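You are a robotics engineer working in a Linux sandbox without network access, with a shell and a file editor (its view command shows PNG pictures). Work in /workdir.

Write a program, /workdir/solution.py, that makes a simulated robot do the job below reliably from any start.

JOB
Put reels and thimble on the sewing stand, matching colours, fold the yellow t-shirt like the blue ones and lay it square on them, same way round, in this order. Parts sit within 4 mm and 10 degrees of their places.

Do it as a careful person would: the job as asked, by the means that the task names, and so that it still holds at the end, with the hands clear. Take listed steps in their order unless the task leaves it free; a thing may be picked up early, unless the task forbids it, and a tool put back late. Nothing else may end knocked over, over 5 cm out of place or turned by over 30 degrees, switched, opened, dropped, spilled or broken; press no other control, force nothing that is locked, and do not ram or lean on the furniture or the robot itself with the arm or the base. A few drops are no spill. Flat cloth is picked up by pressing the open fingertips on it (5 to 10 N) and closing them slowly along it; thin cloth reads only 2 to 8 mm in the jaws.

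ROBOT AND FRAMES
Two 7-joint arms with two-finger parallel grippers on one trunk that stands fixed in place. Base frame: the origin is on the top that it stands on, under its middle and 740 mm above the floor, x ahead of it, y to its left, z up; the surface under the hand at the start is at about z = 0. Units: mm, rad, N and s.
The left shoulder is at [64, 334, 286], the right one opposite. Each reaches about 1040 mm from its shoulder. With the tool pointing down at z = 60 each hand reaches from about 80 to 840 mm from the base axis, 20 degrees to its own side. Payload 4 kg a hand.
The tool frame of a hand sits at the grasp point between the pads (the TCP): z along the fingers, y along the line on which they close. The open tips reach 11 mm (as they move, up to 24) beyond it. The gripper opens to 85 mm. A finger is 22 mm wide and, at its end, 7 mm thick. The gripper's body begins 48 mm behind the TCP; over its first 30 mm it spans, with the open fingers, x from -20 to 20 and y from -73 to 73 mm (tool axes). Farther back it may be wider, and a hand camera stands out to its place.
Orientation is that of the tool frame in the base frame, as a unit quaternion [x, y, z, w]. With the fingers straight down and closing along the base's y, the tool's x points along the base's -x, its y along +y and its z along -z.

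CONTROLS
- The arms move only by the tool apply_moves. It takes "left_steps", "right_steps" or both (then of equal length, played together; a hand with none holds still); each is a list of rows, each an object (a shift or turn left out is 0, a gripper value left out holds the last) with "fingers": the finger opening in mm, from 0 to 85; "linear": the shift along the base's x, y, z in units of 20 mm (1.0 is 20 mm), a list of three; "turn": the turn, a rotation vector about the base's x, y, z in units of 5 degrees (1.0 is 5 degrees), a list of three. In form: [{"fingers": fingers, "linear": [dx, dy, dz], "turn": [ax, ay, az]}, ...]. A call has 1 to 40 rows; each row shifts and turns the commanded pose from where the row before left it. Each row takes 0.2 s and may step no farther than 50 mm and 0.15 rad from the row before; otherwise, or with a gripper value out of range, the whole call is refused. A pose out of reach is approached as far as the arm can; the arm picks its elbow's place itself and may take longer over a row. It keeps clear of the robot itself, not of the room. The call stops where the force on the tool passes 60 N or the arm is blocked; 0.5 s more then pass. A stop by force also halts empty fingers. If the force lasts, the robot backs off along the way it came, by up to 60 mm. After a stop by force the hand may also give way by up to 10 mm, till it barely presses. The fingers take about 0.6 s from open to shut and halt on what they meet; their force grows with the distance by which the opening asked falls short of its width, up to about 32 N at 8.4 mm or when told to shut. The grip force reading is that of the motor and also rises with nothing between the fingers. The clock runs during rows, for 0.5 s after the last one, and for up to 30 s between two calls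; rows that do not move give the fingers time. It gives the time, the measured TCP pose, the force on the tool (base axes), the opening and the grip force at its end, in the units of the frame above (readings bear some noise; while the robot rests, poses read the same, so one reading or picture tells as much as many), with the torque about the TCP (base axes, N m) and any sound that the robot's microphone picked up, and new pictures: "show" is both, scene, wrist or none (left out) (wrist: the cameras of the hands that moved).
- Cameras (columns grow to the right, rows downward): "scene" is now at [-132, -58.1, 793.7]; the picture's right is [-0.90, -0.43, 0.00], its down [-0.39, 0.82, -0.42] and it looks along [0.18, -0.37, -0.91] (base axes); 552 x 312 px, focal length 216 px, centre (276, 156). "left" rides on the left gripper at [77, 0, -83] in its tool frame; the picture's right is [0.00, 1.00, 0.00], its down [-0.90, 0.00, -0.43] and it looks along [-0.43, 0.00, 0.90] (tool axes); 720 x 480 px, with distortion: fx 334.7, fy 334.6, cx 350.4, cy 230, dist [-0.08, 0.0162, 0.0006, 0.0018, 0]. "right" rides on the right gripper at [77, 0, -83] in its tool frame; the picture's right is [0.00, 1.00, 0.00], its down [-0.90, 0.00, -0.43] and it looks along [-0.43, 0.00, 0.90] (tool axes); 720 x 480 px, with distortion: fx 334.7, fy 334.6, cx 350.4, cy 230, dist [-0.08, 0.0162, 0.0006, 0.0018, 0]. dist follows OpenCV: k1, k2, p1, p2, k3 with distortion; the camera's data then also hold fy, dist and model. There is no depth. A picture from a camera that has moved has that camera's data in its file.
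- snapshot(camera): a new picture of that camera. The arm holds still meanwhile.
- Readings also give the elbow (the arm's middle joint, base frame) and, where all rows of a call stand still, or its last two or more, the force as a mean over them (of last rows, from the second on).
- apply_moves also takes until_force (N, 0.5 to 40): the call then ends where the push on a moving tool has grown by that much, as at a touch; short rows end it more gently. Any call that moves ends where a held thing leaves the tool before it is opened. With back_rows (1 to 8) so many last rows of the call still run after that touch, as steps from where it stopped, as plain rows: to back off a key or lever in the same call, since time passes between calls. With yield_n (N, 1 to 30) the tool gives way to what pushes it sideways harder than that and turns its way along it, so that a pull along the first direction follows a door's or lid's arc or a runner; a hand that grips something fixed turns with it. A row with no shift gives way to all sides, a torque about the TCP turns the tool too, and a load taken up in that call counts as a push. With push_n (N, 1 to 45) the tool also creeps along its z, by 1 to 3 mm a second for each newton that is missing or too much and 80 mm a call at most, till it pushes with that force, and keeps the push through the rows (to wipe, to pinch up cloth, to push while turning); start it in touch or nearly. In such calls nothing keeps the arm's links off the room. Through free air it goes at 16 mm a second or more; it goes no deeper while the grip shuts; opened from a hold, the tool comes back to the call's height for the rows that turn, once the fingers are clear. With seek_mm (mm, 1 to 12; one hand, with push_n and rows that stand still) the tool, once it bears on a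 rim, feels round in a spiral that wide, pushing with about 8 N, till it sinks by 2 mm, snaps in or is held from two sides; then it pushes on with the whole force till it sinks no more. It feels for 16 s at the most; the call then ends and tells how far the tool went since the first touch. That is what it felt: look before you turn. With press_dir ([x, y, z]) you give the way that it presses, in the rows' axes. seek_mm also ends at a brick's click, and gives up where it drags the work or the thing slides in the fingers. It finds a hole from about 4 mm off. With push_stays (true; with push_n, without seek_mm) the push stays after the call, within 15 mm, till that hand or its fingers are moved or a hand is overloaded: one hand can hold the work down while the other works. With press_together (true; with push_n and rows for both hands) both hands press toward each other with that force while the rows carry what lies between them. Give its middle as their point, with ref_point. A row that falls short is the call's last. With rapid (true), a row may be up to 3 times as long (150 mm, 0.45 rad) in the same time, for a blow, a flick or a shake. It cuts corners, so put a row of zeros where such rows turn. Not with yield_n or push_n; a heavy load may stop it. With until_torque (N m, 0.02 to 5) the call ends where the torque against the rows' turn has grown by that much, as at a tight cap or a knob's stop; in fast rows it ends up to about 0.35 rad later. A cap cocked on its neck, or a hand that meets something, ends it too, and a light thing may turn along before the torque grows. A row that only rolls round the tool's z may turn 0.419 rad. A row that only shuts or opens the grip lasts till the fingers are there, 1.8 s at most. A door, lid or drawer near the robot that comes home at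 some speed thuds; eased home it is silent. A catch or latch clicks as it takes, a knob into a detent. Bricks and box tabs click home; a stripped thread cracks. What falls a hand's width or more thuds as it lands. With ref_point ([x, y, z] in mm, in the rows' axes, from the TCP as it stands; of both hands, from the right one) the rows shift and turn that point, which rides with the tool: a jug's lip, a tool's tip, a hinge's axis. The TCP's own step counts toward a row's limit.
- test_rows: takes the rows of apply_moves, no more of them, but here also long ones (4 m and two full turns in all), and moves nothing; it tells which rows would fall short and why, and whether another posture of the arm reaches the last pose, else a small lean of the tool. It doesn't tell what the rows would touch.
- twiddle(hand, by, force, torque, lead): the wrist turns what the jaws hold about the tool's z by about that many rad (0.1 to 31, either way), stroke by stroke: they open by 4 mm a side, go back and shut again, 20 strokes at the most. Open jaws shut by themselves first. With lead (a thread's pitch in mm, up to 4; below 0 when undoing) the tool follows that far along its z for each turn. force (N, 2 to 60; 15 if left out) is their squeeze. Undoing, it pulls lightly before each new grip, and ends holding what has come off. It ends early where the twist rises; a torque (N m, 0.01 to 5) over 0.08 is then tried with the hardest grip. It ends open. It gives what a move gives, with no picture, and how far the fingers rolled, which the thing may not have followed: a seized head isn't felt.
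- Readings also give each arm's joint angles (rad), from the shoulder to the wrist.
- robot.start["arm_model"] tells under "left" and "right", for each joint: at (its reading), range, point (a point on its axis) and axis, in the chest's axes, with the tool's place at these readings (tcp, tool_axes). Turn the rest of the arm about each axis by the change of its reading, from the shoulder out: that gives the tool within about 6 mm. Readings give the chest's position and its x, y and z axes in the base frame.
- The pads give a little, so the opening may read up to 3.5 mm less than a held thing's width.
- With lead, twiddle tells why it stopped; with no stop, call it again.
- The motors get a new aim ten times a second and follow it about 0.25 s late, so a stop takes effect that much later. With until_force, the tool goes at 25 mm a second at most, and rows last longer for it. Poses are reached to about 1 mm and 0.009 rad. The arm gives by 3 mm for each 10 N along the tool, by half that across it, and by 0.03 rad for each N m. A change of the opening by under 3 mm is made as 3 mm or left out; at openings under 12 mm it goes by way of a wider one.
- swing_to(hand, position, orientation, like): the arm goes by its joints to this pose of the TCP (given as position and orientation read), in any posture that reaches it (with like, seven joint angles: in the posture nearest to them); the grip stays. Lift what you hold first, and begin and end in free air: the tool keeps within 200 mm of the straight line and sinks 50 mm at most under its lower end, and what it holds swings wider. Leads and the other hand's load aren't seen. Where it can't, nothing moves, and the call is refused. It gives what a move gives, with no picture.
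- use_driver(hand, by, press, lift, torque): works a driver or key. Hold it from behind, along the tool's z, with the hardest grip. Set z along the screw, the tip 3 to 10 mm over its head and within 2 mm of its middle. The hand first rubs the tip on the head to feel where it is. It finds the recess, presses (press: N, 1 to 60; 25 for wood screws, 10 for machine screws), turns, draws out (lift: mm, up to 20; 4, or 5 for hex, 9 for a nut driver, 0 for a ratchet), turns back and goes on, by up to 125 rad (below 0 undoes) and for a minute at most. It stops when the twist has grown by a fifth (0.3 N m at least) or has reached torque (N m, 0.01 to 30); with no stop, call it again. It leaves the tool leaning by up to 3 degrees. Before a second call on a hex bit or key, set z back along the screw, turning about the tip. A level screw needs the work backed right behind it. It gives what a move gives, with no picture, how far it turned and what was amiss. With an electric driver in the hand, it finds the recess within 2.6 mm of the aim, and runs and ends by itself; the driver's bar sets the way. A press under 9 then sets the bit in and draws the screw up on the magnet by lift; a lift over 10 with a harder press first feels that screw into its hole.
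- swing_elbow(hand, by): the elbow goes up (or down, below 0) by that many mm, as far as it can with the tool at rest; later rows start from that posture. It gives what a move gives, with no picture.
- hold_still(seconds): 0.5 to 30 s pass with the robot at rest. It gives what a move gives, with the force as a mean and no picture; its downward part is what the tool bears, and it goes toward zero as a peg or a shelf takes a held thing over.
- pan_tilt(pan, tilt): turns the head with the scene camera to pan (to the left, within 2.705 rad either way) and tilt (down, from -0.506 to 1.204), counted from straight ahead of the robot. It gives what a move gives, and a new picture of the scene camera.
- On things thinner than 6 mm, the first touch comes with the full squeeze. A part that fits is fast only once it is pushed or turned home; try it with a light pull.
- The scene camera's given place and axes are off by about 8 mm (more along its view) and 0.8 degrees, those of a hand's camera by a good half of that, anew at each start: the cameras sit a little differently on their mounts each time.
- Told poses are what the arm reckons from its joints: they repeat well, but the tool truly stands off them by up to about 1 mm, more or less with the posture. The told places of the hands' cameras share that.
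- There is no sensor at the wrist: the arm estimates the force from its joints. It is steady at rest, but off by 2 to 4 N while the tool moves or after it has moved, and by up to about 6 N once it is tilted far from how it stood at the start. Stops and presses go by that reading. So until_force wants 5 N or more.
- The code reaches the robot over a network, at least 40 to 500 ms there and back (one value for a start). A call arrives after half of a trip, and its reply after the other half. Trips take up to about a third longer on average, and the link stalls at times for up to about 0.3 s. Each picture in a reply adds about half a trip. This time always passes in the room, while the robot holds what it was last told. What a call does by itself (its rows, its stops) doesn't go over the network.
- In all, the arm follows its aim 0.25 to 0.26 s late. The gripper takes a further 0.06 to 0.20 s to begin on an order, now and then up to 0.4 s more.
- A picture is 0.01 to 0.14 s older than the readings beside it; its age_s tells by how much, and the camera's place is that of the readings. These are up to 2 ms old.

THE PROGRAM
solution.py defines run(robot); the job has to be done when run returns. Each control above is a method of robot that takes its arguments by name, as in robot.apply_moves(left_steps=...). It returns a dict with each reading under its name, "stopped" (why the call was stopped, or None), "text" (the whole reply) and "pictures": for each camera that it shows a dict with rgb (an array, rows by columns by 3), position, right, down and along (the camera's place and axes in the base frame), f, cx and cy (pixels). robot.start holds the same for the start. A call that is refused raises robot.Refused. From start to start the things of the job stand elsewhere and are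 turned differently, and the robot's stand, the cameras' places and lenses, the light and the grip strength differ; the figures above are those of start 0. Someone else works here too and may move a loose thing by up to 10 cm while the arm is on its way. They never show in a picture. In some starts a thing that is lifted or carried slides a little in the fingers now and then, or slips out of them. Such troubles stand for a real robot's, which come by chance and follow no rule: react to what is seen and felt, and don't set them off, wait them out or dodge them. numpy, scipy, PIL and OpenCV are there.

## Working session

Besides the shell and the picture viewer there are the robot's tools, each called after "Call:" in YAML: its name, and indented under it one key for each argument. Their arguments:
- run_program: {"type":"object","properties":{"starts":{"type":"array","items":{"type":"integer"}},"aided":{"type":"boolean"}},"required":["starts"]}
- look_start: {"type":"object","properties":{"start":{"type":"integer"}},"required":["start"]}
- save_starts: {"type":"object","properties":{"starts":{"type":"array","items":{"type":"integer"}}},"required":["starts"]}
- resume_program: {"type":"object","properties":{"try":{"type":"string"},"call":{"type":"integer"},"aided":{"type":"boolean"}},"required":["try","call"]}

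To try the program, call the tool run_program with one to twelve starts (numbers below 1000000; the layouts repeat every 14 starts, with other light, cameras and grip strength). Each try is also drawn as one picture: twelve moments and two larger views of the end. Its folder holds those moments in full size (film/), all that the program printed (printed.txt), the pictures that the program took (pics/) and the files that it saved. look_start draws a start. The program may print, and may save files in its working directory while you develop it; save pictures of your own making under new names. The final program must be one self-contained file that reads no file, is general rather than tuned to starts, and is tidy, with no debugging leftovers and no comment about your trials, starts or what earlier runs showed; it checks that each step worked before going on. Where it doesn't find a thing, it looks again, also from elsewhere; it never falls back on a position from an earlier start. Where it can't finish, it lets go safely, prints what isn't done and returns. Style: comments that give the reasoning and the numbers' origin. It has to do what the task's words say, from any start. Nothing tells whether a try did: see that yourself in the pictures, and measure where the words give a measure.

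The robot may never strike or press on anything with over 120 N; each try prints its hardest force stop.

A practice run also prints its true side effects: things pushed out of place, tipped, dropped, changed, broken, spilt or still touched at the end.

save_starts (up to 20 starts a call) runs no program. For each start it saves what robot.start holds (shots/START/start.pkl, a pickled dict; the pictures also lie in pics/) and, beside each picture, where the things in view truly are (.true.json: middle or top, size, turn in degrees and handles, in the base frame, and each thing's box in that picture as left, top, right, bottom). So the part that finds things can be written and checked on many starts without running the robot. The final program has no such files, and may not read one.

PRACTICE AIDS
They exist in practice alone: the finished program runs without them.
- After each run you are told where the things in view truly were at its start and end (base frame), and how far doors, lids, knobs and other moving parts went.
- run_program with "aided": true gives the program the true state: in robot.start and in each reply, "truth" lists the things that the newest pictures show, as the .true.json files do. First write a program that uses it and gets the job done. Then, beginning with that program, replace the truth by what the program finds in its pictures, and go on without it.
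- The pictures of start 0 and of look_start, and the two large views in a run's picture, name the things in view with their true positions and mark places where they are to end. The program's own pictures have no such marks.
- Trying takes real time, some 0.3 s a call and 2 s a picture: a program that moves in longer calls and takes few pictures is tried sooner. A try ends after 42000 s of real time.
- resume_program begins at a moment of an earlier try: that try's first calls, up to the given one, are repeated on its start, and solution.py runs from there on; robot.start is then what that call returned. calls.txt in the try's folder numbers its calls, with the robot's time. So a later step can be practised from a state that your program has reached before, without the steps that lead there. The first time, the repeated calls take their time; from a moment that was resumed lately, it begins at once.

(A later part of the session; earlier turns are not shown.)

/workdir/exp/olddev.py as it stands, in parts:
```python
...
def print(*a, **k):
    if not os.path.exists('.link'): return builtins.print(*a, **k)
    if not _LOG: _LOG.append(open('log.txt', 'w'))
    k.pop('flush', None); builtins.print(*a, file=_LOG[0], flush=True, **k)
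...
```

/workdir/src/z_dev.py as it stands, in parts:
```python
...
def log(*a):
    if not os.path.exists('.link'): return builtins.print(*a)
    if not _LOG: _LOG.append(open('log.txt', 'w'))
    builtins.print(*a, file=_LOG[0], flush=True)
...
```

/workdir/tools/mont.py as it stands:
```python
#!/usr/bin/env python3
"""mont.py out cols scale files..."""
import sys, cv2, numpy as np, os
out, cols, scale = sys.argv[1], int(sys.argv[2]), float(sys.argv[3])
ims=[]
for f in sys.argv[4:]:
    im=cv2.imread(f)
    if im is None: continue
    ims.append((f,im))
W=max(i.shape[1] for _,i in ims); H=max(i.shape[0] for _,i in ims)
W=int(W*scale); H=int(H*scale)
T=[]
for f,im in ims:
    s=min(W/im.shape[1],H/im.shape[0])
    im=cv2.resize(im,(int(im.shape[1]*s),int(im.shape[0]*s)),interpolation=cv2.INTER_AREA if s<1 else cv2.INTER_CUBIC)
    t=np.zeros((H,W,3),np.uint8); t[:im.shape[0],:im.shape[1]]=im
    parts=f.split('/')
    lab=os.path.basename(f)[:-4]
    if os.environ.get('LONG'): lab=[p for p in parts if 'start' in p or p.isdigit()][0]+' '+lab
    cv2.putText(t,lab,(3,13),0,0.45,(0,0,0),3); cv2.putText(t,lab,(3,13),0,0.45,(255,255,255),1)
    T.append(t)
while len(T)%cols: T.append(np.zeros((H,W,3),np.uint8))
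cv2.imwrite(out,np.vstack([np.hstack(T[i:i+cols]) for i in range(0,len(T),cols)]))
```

Call:
run_program:
  starts: [6,20,34,48,62,76,90,104,118,132,146,160]
  aided: true

```text
start 6: the program ran to its end; ended at 96 s after 60 calls; force stops 0; side effects: mended tee is still touched; picture: runs/009_start6/film.png
truly, at the start (base frame, mm): sewing stand middle [286.0, -639.0, 31.0], turned -7.0 degrees; green thread reel middle [304.0, -800.0, 19.0], turned 168.0 degrees; blue thread reel middle [405.0, -803.0, 19.0], turned 98.0 degrees; red thread reel middle [409.0, -597.0, 19.0], turned 83.0 degrees; white thread reel middle [456.0, -529.0, 19.0], turned -166.0 degrees; brass thimble middle [423.0, -656.0, 12.0], turned 15.0 degrees; yellow t-shirt middle [310.0, -330.0, 33.0], its own corners (two of the hem, then the upper outer ends) [[323.0, -395.0, 2.0], [333.0, -363.0, 1.0], [273.0, -265.0, 1.0], [356.0, -399.0, 1.0]], the middle of its top edge [287.0, -381.0, 30.0], 21% lying open; leaflet middle [-24.0, -612.0, 133.0], turned 81.0 degrees; folded blue t-shirt middle [247.0, 104.0, 31.0], turned 57.0 degrees; folded blue t-shirt middle [255.0, 106.0, 10.0], turned 55.0 degrees
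truly, at the end (base frame, mm): sewing stand middle [286.0, -639.0, 31.0], turned -7.0 degrees; blue thread reel middle [405.0, -803.0, 19.0], turned 98.0 degrees; red thread reel middle [409.0, -597.0, 19.0], turned 83.0 degrees; white thread reel middle [456.0, -529.0, 19.0], turned -166.0 degrees; yellow t-shirt middle [379.0, -136.0, 571.0], its own corners (two of the hem, then the upper outer ends) [[374.0, -137.0, 506.0], [406.0, -138.0, 342.0], [355.0, -153.0, 368.0], [363.0, -145.0, 835.0]], the middle of its top edge [316.0, -159.0, 592.0], 13% lying open

start 20: the program ran to its end; ended at 84 s after 58 calls; force stops 0; side effects: mended tee is still touched; picture: runs/009_start20/film.png
truly, at the start (base frame, mm): sewing stand middle [286.0, -639.0, 31.0], turned -7.0 degrees; green thread reel middle [304.0, -800.0, 19.0], turned 168.0 degrees; blue thread reel middle [405.0, -803.0, 19.0], turned 98.0 degrees; red thread reel middle [409.0, -597.0, 19.0], turned 83.0 degrees; white thread reel middle [456.0, -529.0, 19.0], turned -166.0 degrees; brass thimble middle [423.0, -656.0, 12.0], turned 15.0 degrees; yellow t-shirt middle [310.0, -330.0, 33.0], its own corners (two of the hem, then the upper outer ends) [[323.0, -395.0, 2.0], [333.0, -363.0, 1.0], [273.0, -265.0, 1.0], [356.0, -399.0, 1.0]], the middle of its top edge [287.0, -381.0, 30.0], 21% lying open; leaflet middle [-24.0, -612.0, 133.0], turned 81.0 degrees; folded blue t-shirt middle [247.0, 104.0, 31.0], turned 57.0 degrees; folded blue t-shirt middle [255.0, 106.0, 10.0], turned 55.0 degrees
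truly, at the end (base frame, mm): sewing stand middle [286.0, -639.0, 31.0], turned -7.0 degrees; red thread reel middle [409.0, -597.0, 19.0], turned 83.0 degrees; white thread reel middle [456.0, -529.0, 19.0], turned -166.0 degrees; yellow t-shirt middle [368.0, -111.0, 581.0], its own corners (two of the hem, then the upper outer ends) [[369.0, -127.0, 834.0], [349.0, -175.0, 590.0], [372.0, -56.0, 386.0], [331.0, -103.0, 511.0]], the middle of its top edge [378.0, -129.0, 417.0], 12% lying open; folded blue t-shirt middle [247.0, 104.0, 31.0], turned 57.0 degrees

start 34: the program ran to its end; ended at 86 s after 57 calls; force stops 0; side effects: mended tee is still touched; picture: runs/009_start34/film.png
truly, at the start (base frame, mm): sewing stand middle [286.0, -639.0, 31.0], turned -7.0 degrees; green thread reel middle [304.0, -800.0, 19.0], turned 168.0 degrees; blue thread reel middle [405.0, -803.0, 19.0], turned 98.0 degrees; red thread reel middle [408.0, -597.0, 19.0], turned 83.0 degrees; white thread reel middle [456.0, -529.0, 19.0], turned -166.0 degrees; brass thimble middle [423.0, -656.0, 12.0], turned 15.0 degrees; yellow t-shirt middle [310.0, -330.0, 33.0], its own corners (two of the hem, then the upper outer ends) [[323.0, -395.0, 2.0], [333.0, -363.0, 1.0], [273.0, -265.0, 1.0], [356.0, -399.0, 1.0]], the middle of its top edge [287.0, -382.0, 30.0], 21% lying open; leaflet middle [-24.0, -612.0, 133.0], turned 81.0 degrees; folded blue t-shirt middle [247.0, 104.0, 31.0], turned 57.0 degrees
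truly, at the end (base frame, mm): sewing stand middle [286.0, -639.0, 31.0], turned -7.0 degrees; blue thread reel middle [405.0, -803.0, 19.0], turned 98.0 degrees; red thread reel middle [408.0, -597.0, 19.0], turned 83.0 degrees; white thread reel middle [456.0, -529.0, 19.0], turned -166.0 degrees; yellow t-shirt middle [353.0, -138.0, 606.0], its own corners (two of the hem, then the upper outer ends) [[394.0, -92.0, 528.0], [345.0, -203.0, 371.0], [352.0, -77.0, 417.0], [379.0, -149.0, 834.0]], the middle of its top edge [422.0, -104.0, 662.0], 15% lying open

start 48: the program ran to its end; ended at 106 s after 58 calls; force stops 0; side effects: mended tee is still touched; picture: runs/009_start48/film.png
truly, at the start (base frame, mm): sewing stand middle [286.0, -639.0, 31.0], turned -7.0 degrees; green thread reel middle [304.0, -800.0, 19.0], turned 168.0 degrees; blue thread reel middle [405.0, -803.0, 19.0], turned 98.0 degrees; red thread reel middle [408.0, -597.0, 19.0], turned 83.0 degrees; white thread reel middle [456.0, -529.0, 19.0], turned -166.0 degrees; brass thimble middle [423.0, -656.0, 12.0], turned 15.0 degrees; yellow t-shirt middle [310.0, -330.0, 33.0], its own corners (two of the hem, then the upper outer ends) [[323.0, -395.0, 2.0], [333.0, -363.0, 1.0], [273.0, -265.0, 1.0], [356.0, -399.0, 1.0]], the middle of its top edge [287.0, -382.0, 30.0], 21% lying open; leaflet middle [-24.0, -612.0, 133.0], turned 81.0 degrees; folded blue t-shirt middle [247.0, 104.0, 31.0], turned 57.0 degrees; folded blue t-shirt middle [255.0, 106.0, 10.0], turned 55.0 degrees
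truly, at the end (base frame, mm): sewing stand middle [286.0, -639.0, 31.0], turned -7.0 degrees; red thread reel middle [408.0, -597.0, 19.0], turned 83.0 degrees; white thread reel middle [456.0, -529.0, 19.0], turned -166.0 degrees; yellow t-shirt middle [363.0, -118.0, 593.0], its own corners (two of the hem, then the upper outer ends) [[371.0, -139.0, 838.0], [384.0, -191.0, 598.0], [357.0, -19.0, 396.0], [383.0, -176.0, 526.0]], the middle of its top edge [409.0, -106.0, 430.0], 12% lying open; folded blue t-shirt middle [247.0, 104.0, 31.0], turned 57.0 degrees

start 62: the program ran to its end; ended at 92 s after 53 calls; force stops 0; side effects: mended tee is still touched; picture: runs/009_start62/film.png
truly, at the start (base frame, mm): sewing stand middle [286.0, -639.0, 31.0], turned -7.0 degrees; green thread reel middle [304.0, -800.0, 19.0], turned 168.0 degrees; blue thread reel middle [405.0, -803.0, 19.0], turned 98.0 degrees; red thread reel middle [409.0, -597.0, 19.0], turned 83.0 degrees; white thread reel middle [456.0, -529.0, 19.0], turned -166.0 degrees; brass thimble middle [423.0, -656.0, 12.0], turned 15.0 degrees; yellow t-shirt middle [310.0, -330.0, 33.0], its own corners (two of the hem, then the upper outer ends) [[323.0, -395.0, 2.0], [333.0, -363.0, 1.0], [273.0, -265.0, 1.0], [356.0, -399.0, 1.0]], the middle of its top edge [287.0, -381.0, 30.0], 21% lying open; leaflet middle [-24.0, -612.0, 133.0], turned 81.0 degrees; folded blue t-shirt middle [247.0, 104.0, 31.0], turned 57.0 degrees; folded blue t-shirt middle [255.0, 106.0, 10.0], turned 55.0 degrees
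truly, at the end (base frame, mm): sewing stand middle [286.0, -639.0, 31.0], turned -7.0 degrees; red thread reel middle [409.0, -597.0, 19.0], turned 83.0 degrees; white thread reel middle [456.0, -529.0, 19.0], turned -166.0 degrees; yellow t-shirt middle [367.0, -114.0, 573.0], its own corners (two of the hem, then the upper outer ends) [[372.0, -175.0, 582.0], [370.0, -125.0, 838.0], [355.0, -179.0, 513.0], [401.0, -38.0, 363.0]], the middle of its top edge [356.0, -140.0, 424.0], 14% lying open; folded blue t-shirt middle [247.0, 104.0, 31.0], turned 57.0 degrees

start 76: the program ran to its end; ended at 90 s after 60 calls; force stops 0; side effects: mended tee is still touched; picture: runs/009_start76/film.png
truly, at the start (base frame, mm): sewing stand middle [286.0, -639.0, 31.0], turned -7.0 degrees; green thread reel middle [304.0, -800.0, 19.0], turned 168.0 degrees; blue thread reel middle [405.0, -803.0, 19.0], turned 98.0 degrees; red thread reel middle [409.0, -597.0, 19.0], turned 83.0 degrees; white thread reel middle [456.0, -529.0, 19.0], turned -166.0 degrees; brass thimble middle [423.0, -656.0, 12.0], turned 15.0 degrees; yellow t-shirt middle [310.0, -330.0, 33.0], its own corners (two of the hem, then the upper outer ends) [[323.0, -395.0, 2.0], [333.0, -363.0, 1.0], [273.0, -265.0, 1.0], [356.0, -399.0, 1.0]], the middle of its top edge [287.0, -381.0, 30.0], 21% lying open; leaflet middle [-24.0, -612.0, 133.0], turned 81.0 degrees; folded blue t-shirt middle [247.0, 104.0, 31.0], turned 57.0 degrees; folded blue t-shirt middle [255.0, 106.0, 10.0], turned 55.0 degrees
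truly, at the end (base frame, mm): sewing stand middle [286.0, -639.0, 31.0], turned -7.0 degrees; red thread reel middle [409.0, -597.0, 19.0], turned 83.0 degrees; white thread reel middle [456.0, -529.0, 19.0], turned -166.0 degrees; yellow t-shirt middle [360.0, -118.0, 591.0], its own corners (two of the hem, then the upper outer ends) [[372.0, -138.0, 838.0], [407.0, -142.0, 584.0], [367.0, -59.0, 375.0], [306.0, -135.0, 524.0]], the middle of its top edge [409.0, -166.0, 432.0], 12% lying open; folded blue t-shirt middle [247.0, 104.0, 31.0], turned 57.0 degrees

start 90: the program ran to its end; ended at 104 s after 57 calls; force stops 0; side effects: mended tee is still touched; picture: runs/009_start90/film.png
truly, at the start (base frame, mm): sewing stand middle [286.0, -639.0, 31.0], turned -7.0 degrees; green thread reel middle [304.0, -800.0, 19.0], turned 168.0 degrees; blue thread reel middle [405.0, -803.0, 19.0], turned 98.0 degrees; red thread reel middle [408.0, -597.0, 19.0], turned 83.0 degrees; white thread reel middle [456.0, -529.0, 19.0], turned -166.0 degrees; brass thimble middle [423.0, -656.0, 12.0], turned 15.0 degrees; yellow t-shirt middle [310.0, -330.0, 33.0], its own corners (two of the hem, then the upper outer ends) [[323.0, -395.0, 2.0], [333.0, -363.0, 1.0], [273.0, -265.0, 1.0], [356.0, -399.0, 1.0]], the middle of its top edge [287.0, -382.0, 30.0], 21% lying open; leaflet middle [-24.0, -612.0, 133.0], turned 81.0 degrees; folded blue t-shirt middle [247.0, 104.0, 31.0], turned 57.0 degrees; folded blue t-shirt middle [255.0, 106.0, 10.0], turned 55.0 degrees
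truly, at the end (base frame, mm): sewing stand middle [286.0, -639.0, 31.0], turned -7.0 degrees; red thread reel middle [408.0, -597.0, 19.0], turned 83.0 degrees; white thread reel middle [456.0, -529.0, 19.0], turned -166.0 degrees; yellow t-shirt middle [366.0, -114.0, 591.0], its own corners (two of the hem, then the upper outer ends) [[374.0, -180.0, 603.0], [371.0, -135.0, 837.0], [356.0, -177.0, 521.0], [394.0, -21.0, 391.0]], the middle of its top edge [375.0, -132.0, 439.0], 14% lying open; folded blue t-shirt middle [247.0, 104.0, 31.0], turned 57.0 degrees

start 104: the program ran to its end; ended at 93 s after 59 calls; force stops 0; side effects: mended tee is still touched; picture: runs/009_start104/film.png
truly, at the start (base frame, mm): sewing stand middle [286.0, -639.0, 31.0], turned -7.0 degrees; green thread reel middle [304.0, -800.0, 19.0], turned 168.0 degrees; blue thread reel middle [405.0, -803.0, 19.0], turned 98.0 degrees; red thread reel middle [408.0, -597.0, 19.0], turned 83.0 degrees; white thread reel middle [456.0, -529.0, 19.0], turned -166.0 degrees; brass thimble middle [423.0, -656.0, 12.0], turned 15.0 degrees; yellow t-shirt middle [310.0, -330.0, 33.0], its own corners (two of the hem, then the upper outer ends) [[323.0, -395.0, 2.0], [333.0, -363.0, 1.0], [273.0, -265.0, 1.0], [356.0, -399.0, 1.0]], the middle of its top edge [287.0, -382.0, 30.0], 21% lying open; leaflet middle [-24.0, -612.0, 133.0], turned 81.0 degrees; folded blue t-shirt middle [247.0, 104.0, 31.0], turned 57.0 degrees; folded blue t-shirt middle [255.0, 106.0, 10.0], turned 55.0 degrees
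truly, at the end (base frame, mm): sewing stand middle [286.0, -639.0, 31.0], turned -7.0 degrees; red thread reel middle [408.0, -597.0, 19.0], turned 83.0 degrees; white thread reel middle [456.0, -529.0, 19.0], turned -166.0 degrees; yellow t-shirt middle [355.0, -121.0, 607.0], its own corners (two of the hem, then the upper outer ends) [[370.0, -143.0, 836.0], [420.0, -159.0, 623.0], [388.0, -58.0, 412.0], [322.0, -236.0, 535.0]], the middle of its top edge [349.0, -136.0, 437.0], 13% lying open; folded blue t-shirt middle [247.0, 104.0, 31.0], turned 57.0 degrees

start 118: the program ran to its end; ended at 98 s after 59 calls; force stops 0; side effects: mended tee is still touched; picture: runs/009_start118/film.png
truly, at the start (base frame, mm): sewing stand middle [286.0, -639.0, 31.0], turned -7.0 degrees; green thread reel middle [304.0, -800.0, 19.0], turned 168.0 degrees; blue thread reel middle [405.0, -803.0, 19.0], turned 98.0 degrees; red thread reel middle [408.0, -597.0, 19.0], turned 83.0 degrees; white thread reel middle [456.0, -529.0, 19.0], turned -166.0 degrees; brass thimble middle [423.0, -656.0, 12.0], turned 15.0 degrees; yellow t-shirt middle [310.0, -330.0, 33.0], its own corners (two of the hem, then the upper outer ends) [[323.0, -395.0, 2.0], [333.0, -363.0, 1.0], [273.0, -265.0, 1.0], [356.0, -399.0, 1.0]], the middle of its top edge [287.0, -382.0, 30.0], 21% lying open; leaflet middle [-24.0, -612.0, 133.0], turned 81.0 degrees; folded blue t-shirt middle [247.0, 104.0, 31.0], turned 57.0 degrees; folded blue t-shirt middle [255.0, 106.0, 10.0], turned 55.0 degrees
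truly, at the end (base frame, mm): sewing stand middle [286.0, -639.0, 31.0], turned -7.0 degrees; blue thread reel middle [405.0, -803.0, 19.0], turned 98.0 degrees; red thread reel middle [408.0, -597.0, 19.0], turned 83.0 degrees; white thread reel middle [456.0, -529.0, 19.0], turned -166.0 degrees; brass thimble middle [423.0, -656.0, 12.0], turned 15.0 degrees; yellow t-shirt middle [379.0, -152.0, 600.0], its own corners (two of the hem, then the upper outer ends) [[295.0, -147.0, 551.0], [449.0, -169.0, 382.0], [364.0, -143.0, 395.0], [370.0, -133.0, 834.0]], the middle of its top edge [402.0, -88.0, 626.0], 12% lying open

start 132: the program ran to its end; ended at 87 s after 60 calls; force stops 0; side effects: mended tee is still touched; picture: runs/009_start132/film.png
truly, at the start (base frame, mm): sewing stand middle [286.0, -639.0, 31.0], turned -7.0 degrees; green thread reel middle [304.0, -800.0, 19.0], turned 168.0 degrees; blue thread reel middle [405.0, -803.0, 19.0], turned 98.0 degrees; red thread reel middle [409.0, -597.0, 19.0], turned 83.0 degrees; white thread reel middle [456.0, -529.0, 19.0], turned -166.0 degrees; brass thimble middle [423.0, -656.0, 12.0], turned 15.0 degrees; yellow t-shirt middle [310.0, -330.0, 33.0], its own corners (two of the hem, then the upper outer ends) [[323.0, -395.0, 2.0], [333.0, -363.0, 1.0], [273.0, -265.0, 1.0], [356.0, -399.0, 1.0]], the middle of its top edge [287.0, -381.0, 30.0], 21% lying open; leaflet middle [-24.0, -612.0, 133.0], turned 81.0 degrees; folded blue t-shirt middle [247.0, 104.0, 31.0], turned 57.0 degrees; folded blue t-shirt middle [255.0, 106.0, 10.0], turned 55.0 degrees
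truly, at the end (base frame, mm): sewing stand middle [286.0, -639.0, 31.0], turned -7.0 degrees; red thread reel middle [409.0, -597.0, 19.0], turned 83.0 degrees; white thread reel middle [456.0, -529.0, 19.0], turned -166.0 degrees; yellow t-shirt middle [357.0, -127.0, 612.0], its own corners (two of the hem, then the upper outer ends) [[369.0, -129.0, 840.0], [347.0, -203.0, 597.0], [388.0, -122.0, 387.0], [303.0, -144.0, 563.0]], the middle of its top edge [315.0, -125.0, 468.0], 10% lying open; folded blue t-shirt middle [247.0, 104.0, 31.0], turned 57.0 degrees

start 146: the program ran to its end; ended at 95 s after 58 calls; force stops 0; side effects: mended tee is still touched; picture: runs/009_start146/film.png
truly, at the start (base frame, mm): sewing stand middle [286.0, -639.0, 31.0], turned -7.0 degrees; green thread reel middle [304.0, -800.0, 19.0], turned 168.0 degrees; blue thread reel middle [405.0, -803.0, 19.0], turned 98.0 degrees; red thread reel middle [408.0, -597.0, 19.0], turned 83.0 degrees; white thread reel middle [456.0, -529.0, 19.0], turned -166.0 degrees; brass thimble middle [423.0, -656.0, 12.0], turned 15.0 degrees; yellow t-shirt middle [310.0, -330.0, 33.0], its own corners (two of the hem, then the upper outer ends) [[323.0, -395.0, 2.0], [333.0, -363.0, 1.0], [273.0, -265.0, 1.0], [356.0, -399.0, 1.0]], the middle of its top edge [287.0, -382.0, 30.0], 21% lying open; leaflet middle [-24.0, -612.0, 133.0], turned 81.0 degrees; folded blue t-shirt middle [247.0, 104.0, 31.0], turned 57.0 degrees; folded blue t-shirt middle [255.0, 106.0, 10.0], turned 55.0 degrees
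truly, at the end (base frame, mm): sewing stand middle [286.0, -639.0, 31.0], turned -7.0 degrees; blue thread reel middle [405.0, -803.0, 19.0], turned 98.0 degrees; red thread reel middle [408.0, -597.0, 19.0], turned 83.0 degrees; white thread reel middle [456.0, -529.0, 19.0], turned -166.0 degrees; yellow t-shirt middle [379.0, -149.0, 589.0], its own corners (two of the hem, then the upper outer ends) [[432.0, -234.0, 533.0], [422.0, -87.0, 367.0], [353.0, -205.0, 391.0], [370.0, -139.0, 834.0]], the middle of its top edge [354.0, -90.0, 617.0], 12% lying open

start 160: the program ran to its end; ended at 100 s after 59 calls; force stops 0; side effects: mended tee is still touched; picture: runs/009_start160/film.png
truly, at the start (base frame, mm): sewing stand middle [286.0, -639.0, 31.0], turned -7.0 degrees; green thread reel middle [304.0, -800.0, 19.0], turned 168.0 degrees; blue thread reel middle [405.0, -803.0, 19.0], turned 98.0 degrees; red thread reel middle [408.0, -597.0, 19.0], turned 83.0 degrees; white thread reel middle [456.0, -529.0, 19.0], turned -166.0 degrees; brass thimble middle [423.0, -656.0, 12.0], turned 15.0 degrees; yellow t-shirt middle [310.0, -330.0, 33.0], its own corners (two of the hem, then the upper outer ends) [[323.0, -395.0, 2.0], [333.0, -363.0, 1.0], [273.0, -265.0, 1.0], [356.0, -399.0, 1.0]], the middle of its top edge [287.0, -382.0, 30.0], 21% lying open; leaflet middle [-24.0, -612.0, 133.0], turned 81.0 degrees; folded blue t-shirt middle [247.0, 104.0, 31.0], turned 57.0 degrees
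truly, at the end (base frame, mm): sewing stand middle [286.0, -639.0, 31.0], turned -7.0 degrees; red thread reel middle [408.0, -597.0, 19.0], turned 83.0 degrees; white thread reel middle [456.0, -529.0, 19.0], turned -166.0 degrees; yellow t-shirt middle [364.0, -125.0, 608.0], its own corners (two of the hem, then the upper outer ends) [[370.0, -142.0, 840.0], [452.0, -97.0, 623.0], [432.0, -68.0, 412.0], [332.0, -174.0, 533.0]], the middle of its top edge [361.0, -131.0, 439.0], 12% lying open; folded blue t-shirt middle [247.0, 104.0, 31.0], turned 57.0 degrees
```

```bash
cd /workdir; for s in 6 20 34 48 62 76 90 104 118 132 146 160; do echo -n "$s: "; python3 - <<E
import re,numpy as np
L=open('runs/009_start$s/log.txt').read().split('\n'); out=[]
for i,l in enumerate(L):
    if 'SHIRT' in l: K=eval(l.split('SHIRT')[1].split(']]')[0]+']]')+[eval('['+l.split(']] [')[1].split(']')[0]+']')]
    if 'LENGTH' in l: out.append(f"{[840-k[2] for k in K]} d{float(l.split()[1]):.0f} {re.search(r'w[\d.]+',L[i-1]).group()}")
print(' | '.join(out).replace(', ',','))
E
done; grep -v -E "pic|SHIRT" runs/009_start20/log.txt | cut -c1-230 | head -24
```

```text
6: [165,286,251,-27,-2] d283 w2.8 | [232,5,296,460,394] d461 w2.4 | [323,488,449,8,229] d488 w2.0 | [235,3,324,458,418] d466 w1.6
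20: [174,230,261,106,82] d273 w2.3 | [467,305,5,442,213] d464 w2.3 | [6,226,446,274,373] d444 w2.0 | [450,301,14,399,157] d455 w2.3
34: [173,278,247,-25,-6] d273 w2.3 | [262,9,307,467,344] d465 w1.6 | [318,484,440,6,202] d483 w2.1 | [252,5,305,462,399] d465 w2.3
48: [183,238,260,107,82] d275 w2.4 | [487,318,1,461,224] d489 w2.4 | [9,247,448,305,399] d452 w4.0 | [458,287,5,428,187] d460 w2.0
62: [177,285,245,-21,-7] d279 w1.9 | [249,7,307,467,363] d464 w1.9 | [309,472,427,6,186] d472 w1.9
76: [173,233,261,108,112] d275 w2.3 | [486,324,0,459,223] d485 w2.3 | [9,234,440,296,381] d447 w2.3 | [471,318,6,431,195] d478 w2.3
90: [161,234,231,-29,-19] d237 w2.4 | [227,4,314,462,374] d461 w2.4 | [305,469,427,1,189] d468 w1.6
104: [170,231,258,105,80] d270 w2.3 | [475,310,4,446,220] d475 w2.3 | [11,242,429,266,349] d434 w2.9 | [449,289,4,425,187] d451 w2.0
118: [178,288,249,-10,-5] d279 w2.8 | [231,-1,307,464,355] d466 w3.6 | [283,449,439,8,203] d452 w2.5 | [239,8,314,452,398] d461 w2.5
132: [176,231,258,107,87] d271 w1.9 | [479,318,2,454,225] d475 w2.4 | [8,238,441,269,363] d442 w2.9 | [445,291,5,397,155] d442 w2.4
146: [173,282,249,-22,-5] d280 w2.6 | [237,7,299,465,395] d466 w2.3 | [312,480,449,6,217] d480 w3.3 | [253,-6,312,460,393] d465 w2.3
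160: [183,237,261,111,106] d274 w2.4 | [467,305,4,443,211] d467 w2.7 | [2,243,412,253,353] d421 w3.2 | [457,300,8,444,208] d459 w2.0
#1 run:pan_tilt  t2 +1.6 r1  
#2 run 40 t10 +8.7 r5 l:[385,120,358] w85.1 F[3.4,1.0,1.5] q[0.1,0.3,0.3,1.9,-1.0,1.7,-0.3] r:[296,-400,265] w45.2 F[1.8,0.0,0.5] q[-0.9,0.2,-0.1,2.0,-0.5,1.4,-0.7]  
#3 run 6 t12 +1.8 r1 l:[370,145,356] w85.1 F[4.7,-0.2,0.5] q[-0.0,0.3,0.4,2.1,-1.1,1.6,-0.6] r:[311,-341,262] w45.2 F[0.5,0.5,0.9] q[-0.8,0.2,-0.2,2.0,-0.5,1.4,-0.6]  
#4 run 7 t14 +2.1 r5 r:[309,-332,117] w45.2 F[1.4,0.8,-1.0] q[-0.2,0.2,-0.1,2.4,-0.1,0.5,-1.4]  
#5 run 17 t18 +4.3 r80 r:[309,-332,42] w45.5 F[0.3,0.1,3.1] q[-0.2,0.5,-0.1,2.5,-0.1,0.2,-1.3] stopped in row 17 (right hand): TOUCH 
#6 run 1 t20 +1.8 r51 r:[309,-332,43] w9.6 F[-1.0,-1.9,6.4] q[-0.2,0.5,-0.1,2.5,-0.1,0.2,-1.3]  
#7 run 19 t26 +5.4 r116 r:[371,-147,840] w8.9 F[1.9,1.2,1.4] q[-0.8,0.3,-0.9,0.8,-1.3,1.8,-2.2]  
#8 run:hold_still  t27 +1.1 r22  
#11 run 6 t29 +2.2 r37 l:[353,62,579] w55.1 F[5.3,1.9,2.1] q[0.1,0.2,0.2,1.8,-1.5,2.0,-1.1]  
#13 run 4 t31 +1.7 r31 l:[358,-30,584] w55.1 F[5.0,3.2,3.5] q[0.3,0.2,0.1,1.7,-1.6,1.7,-1.2]  
#15 run 1 t32 +1.6 r28 l:[358,-30,584] w2.3 F[5.0,2.6,2.9] q[0.3,0.2,0.1,1.7,-1.6,1.7,-1.2]  
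   LENGTH 272.50649149791315
#16 raise_elbow:swing_elbow 0 t34 +1.2 r24 r:[371,-147,839] w8.9 F[2.4,1.5,2.8] q[-0.8,0.3,-0.8,0.8,-1.4,1.8,-2.1]  
#17 run 13 t37 +3.3 r89 l:[371,-113,840] w2.3 F[5.4,2.3,1.4] q[0.5,0.2,0.1,0.8,-1.4,1.4,-2.1] r:[368,-266,641] w8.2 F[2.0,1.0,2.6] q[-1.3,0.1,-0.7,1.5,-1.3,2.1,-1.4]  
#18 run 1 t38 +1.2 r20 r:[369,-267,640] w60.4 F[1.5,0.6,2.7] q[-1.3,0.1,-0.7,1.5,-1.3,2.1,-1.4]  
#19 raise_elbow:swing_elbow 0 t39 +0.9 r11 r:[368,-266,640] w60.4 F[1.5,0.6,2.4] q[-1.3,0.1,-0.7,1.5,-1.3,2.1,-1.4]  
#20 run 8 t41 +2.4 r26 r:[368,-367,330] w60.4 F[2.0,1.2,2.8] q[-1.2,0.8,-0.5,1.8,-0.7,1.7,-0.7]  
#21 run:hold_still  t42 +1.1 r10  
#24 raise_elbow:swing_elbow 0 t44 +1.7 r14 r:[368,-367,331] w60.4 F[1.5,1.6,2.2] q[-1.1,0.7,-0.3,1.8,-0.8,1.8,-0.5]  
#25 run 4 t46 +1.4 r14 r:[409,-200,374] w55.1 F[1.9,1.4,2.6] q[-0.8,0.6,-0.4,2.0,-1.1,1.6,-0.6]  
#27 run 3 t47 +1.4 r13 r:[410,-110,378] w55.4 F[0.1,0.3,2.6] q[-0.6,0.6,-0.5,2.1,-1.3,1.4,-0.6]  
#29 run 1 t49 +2.0 r21 r:[410,-111,378] w2.3 F[0.0,0.3,2.3] q[-0.6,0.6,-0.5,2.1,-1.3,1.4,-0.6]  
   LENGTH 463.9773760693734
#30 raise_elbow:swing_elbow 0 t50 +1.2 r14 r:[410,-110,378] w2.3 F[0.4,0.0,2.0] q[-0.5,0.5,-0.3,2.1,-1.3,1.5,-0.5]  
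```

```bash
cd /workdir && python3 tools/mont.py pics/m.png 4 0.55 runs/009_start20/v0*.png
```

```text
(no output)
```

View /workdir/pics/m.png

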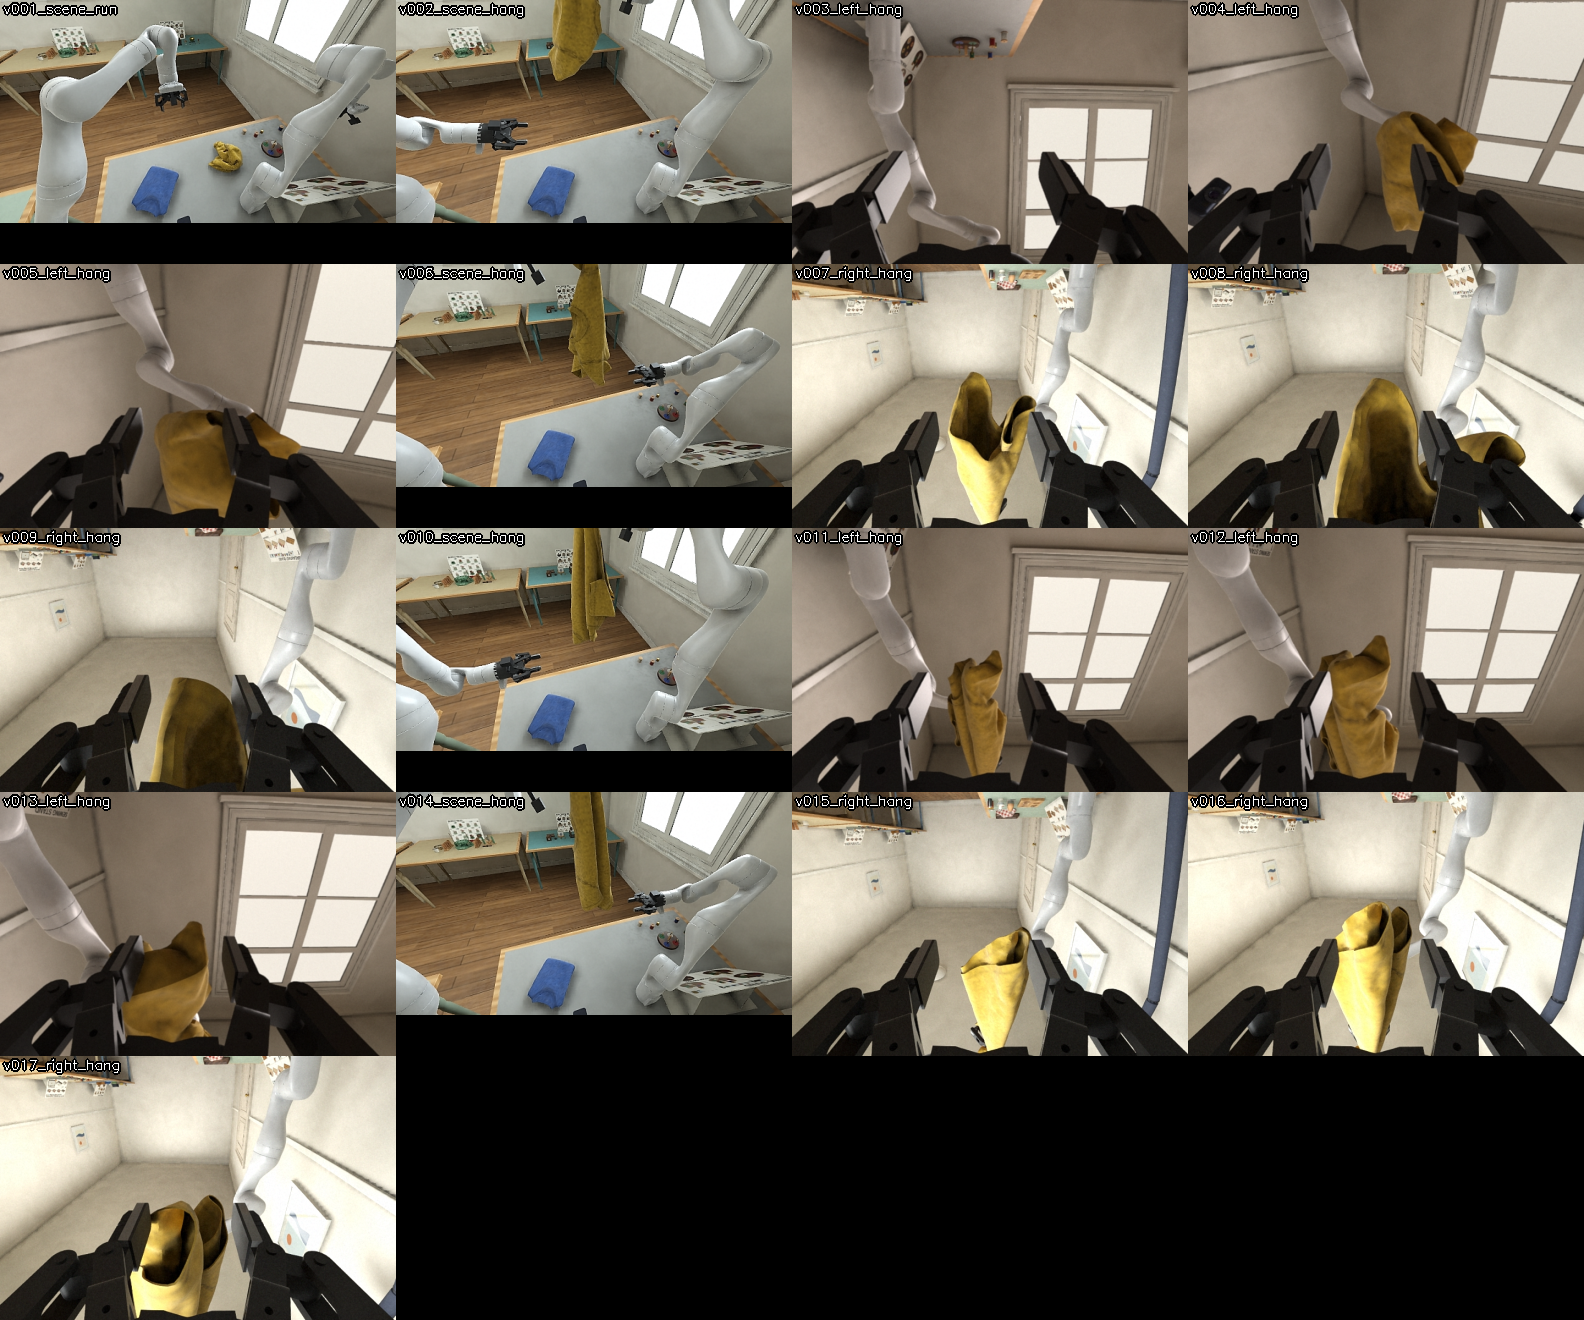

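```bash
cd /workdir && python3 - <<'E'
import cv2,glob,numpy as np
fs=[f'shots/{s}/pics/000_{c}.png' for s in (0,3,7,10) for c in ('left','right')]
T=[]
for f in fs:
    im=cv2.imread(f)[230:480,80:640]; T.append(cv2.resize(im,None,fx=1.4,fy=1.4,interpolation=cv2.INTER_CUBIC))
cv2.imwrite('pics/m.png',np.vstack([np.hstack(T[i:i+2]) for i in range(0,8,2)]))
E
```

```text
(no output)
```

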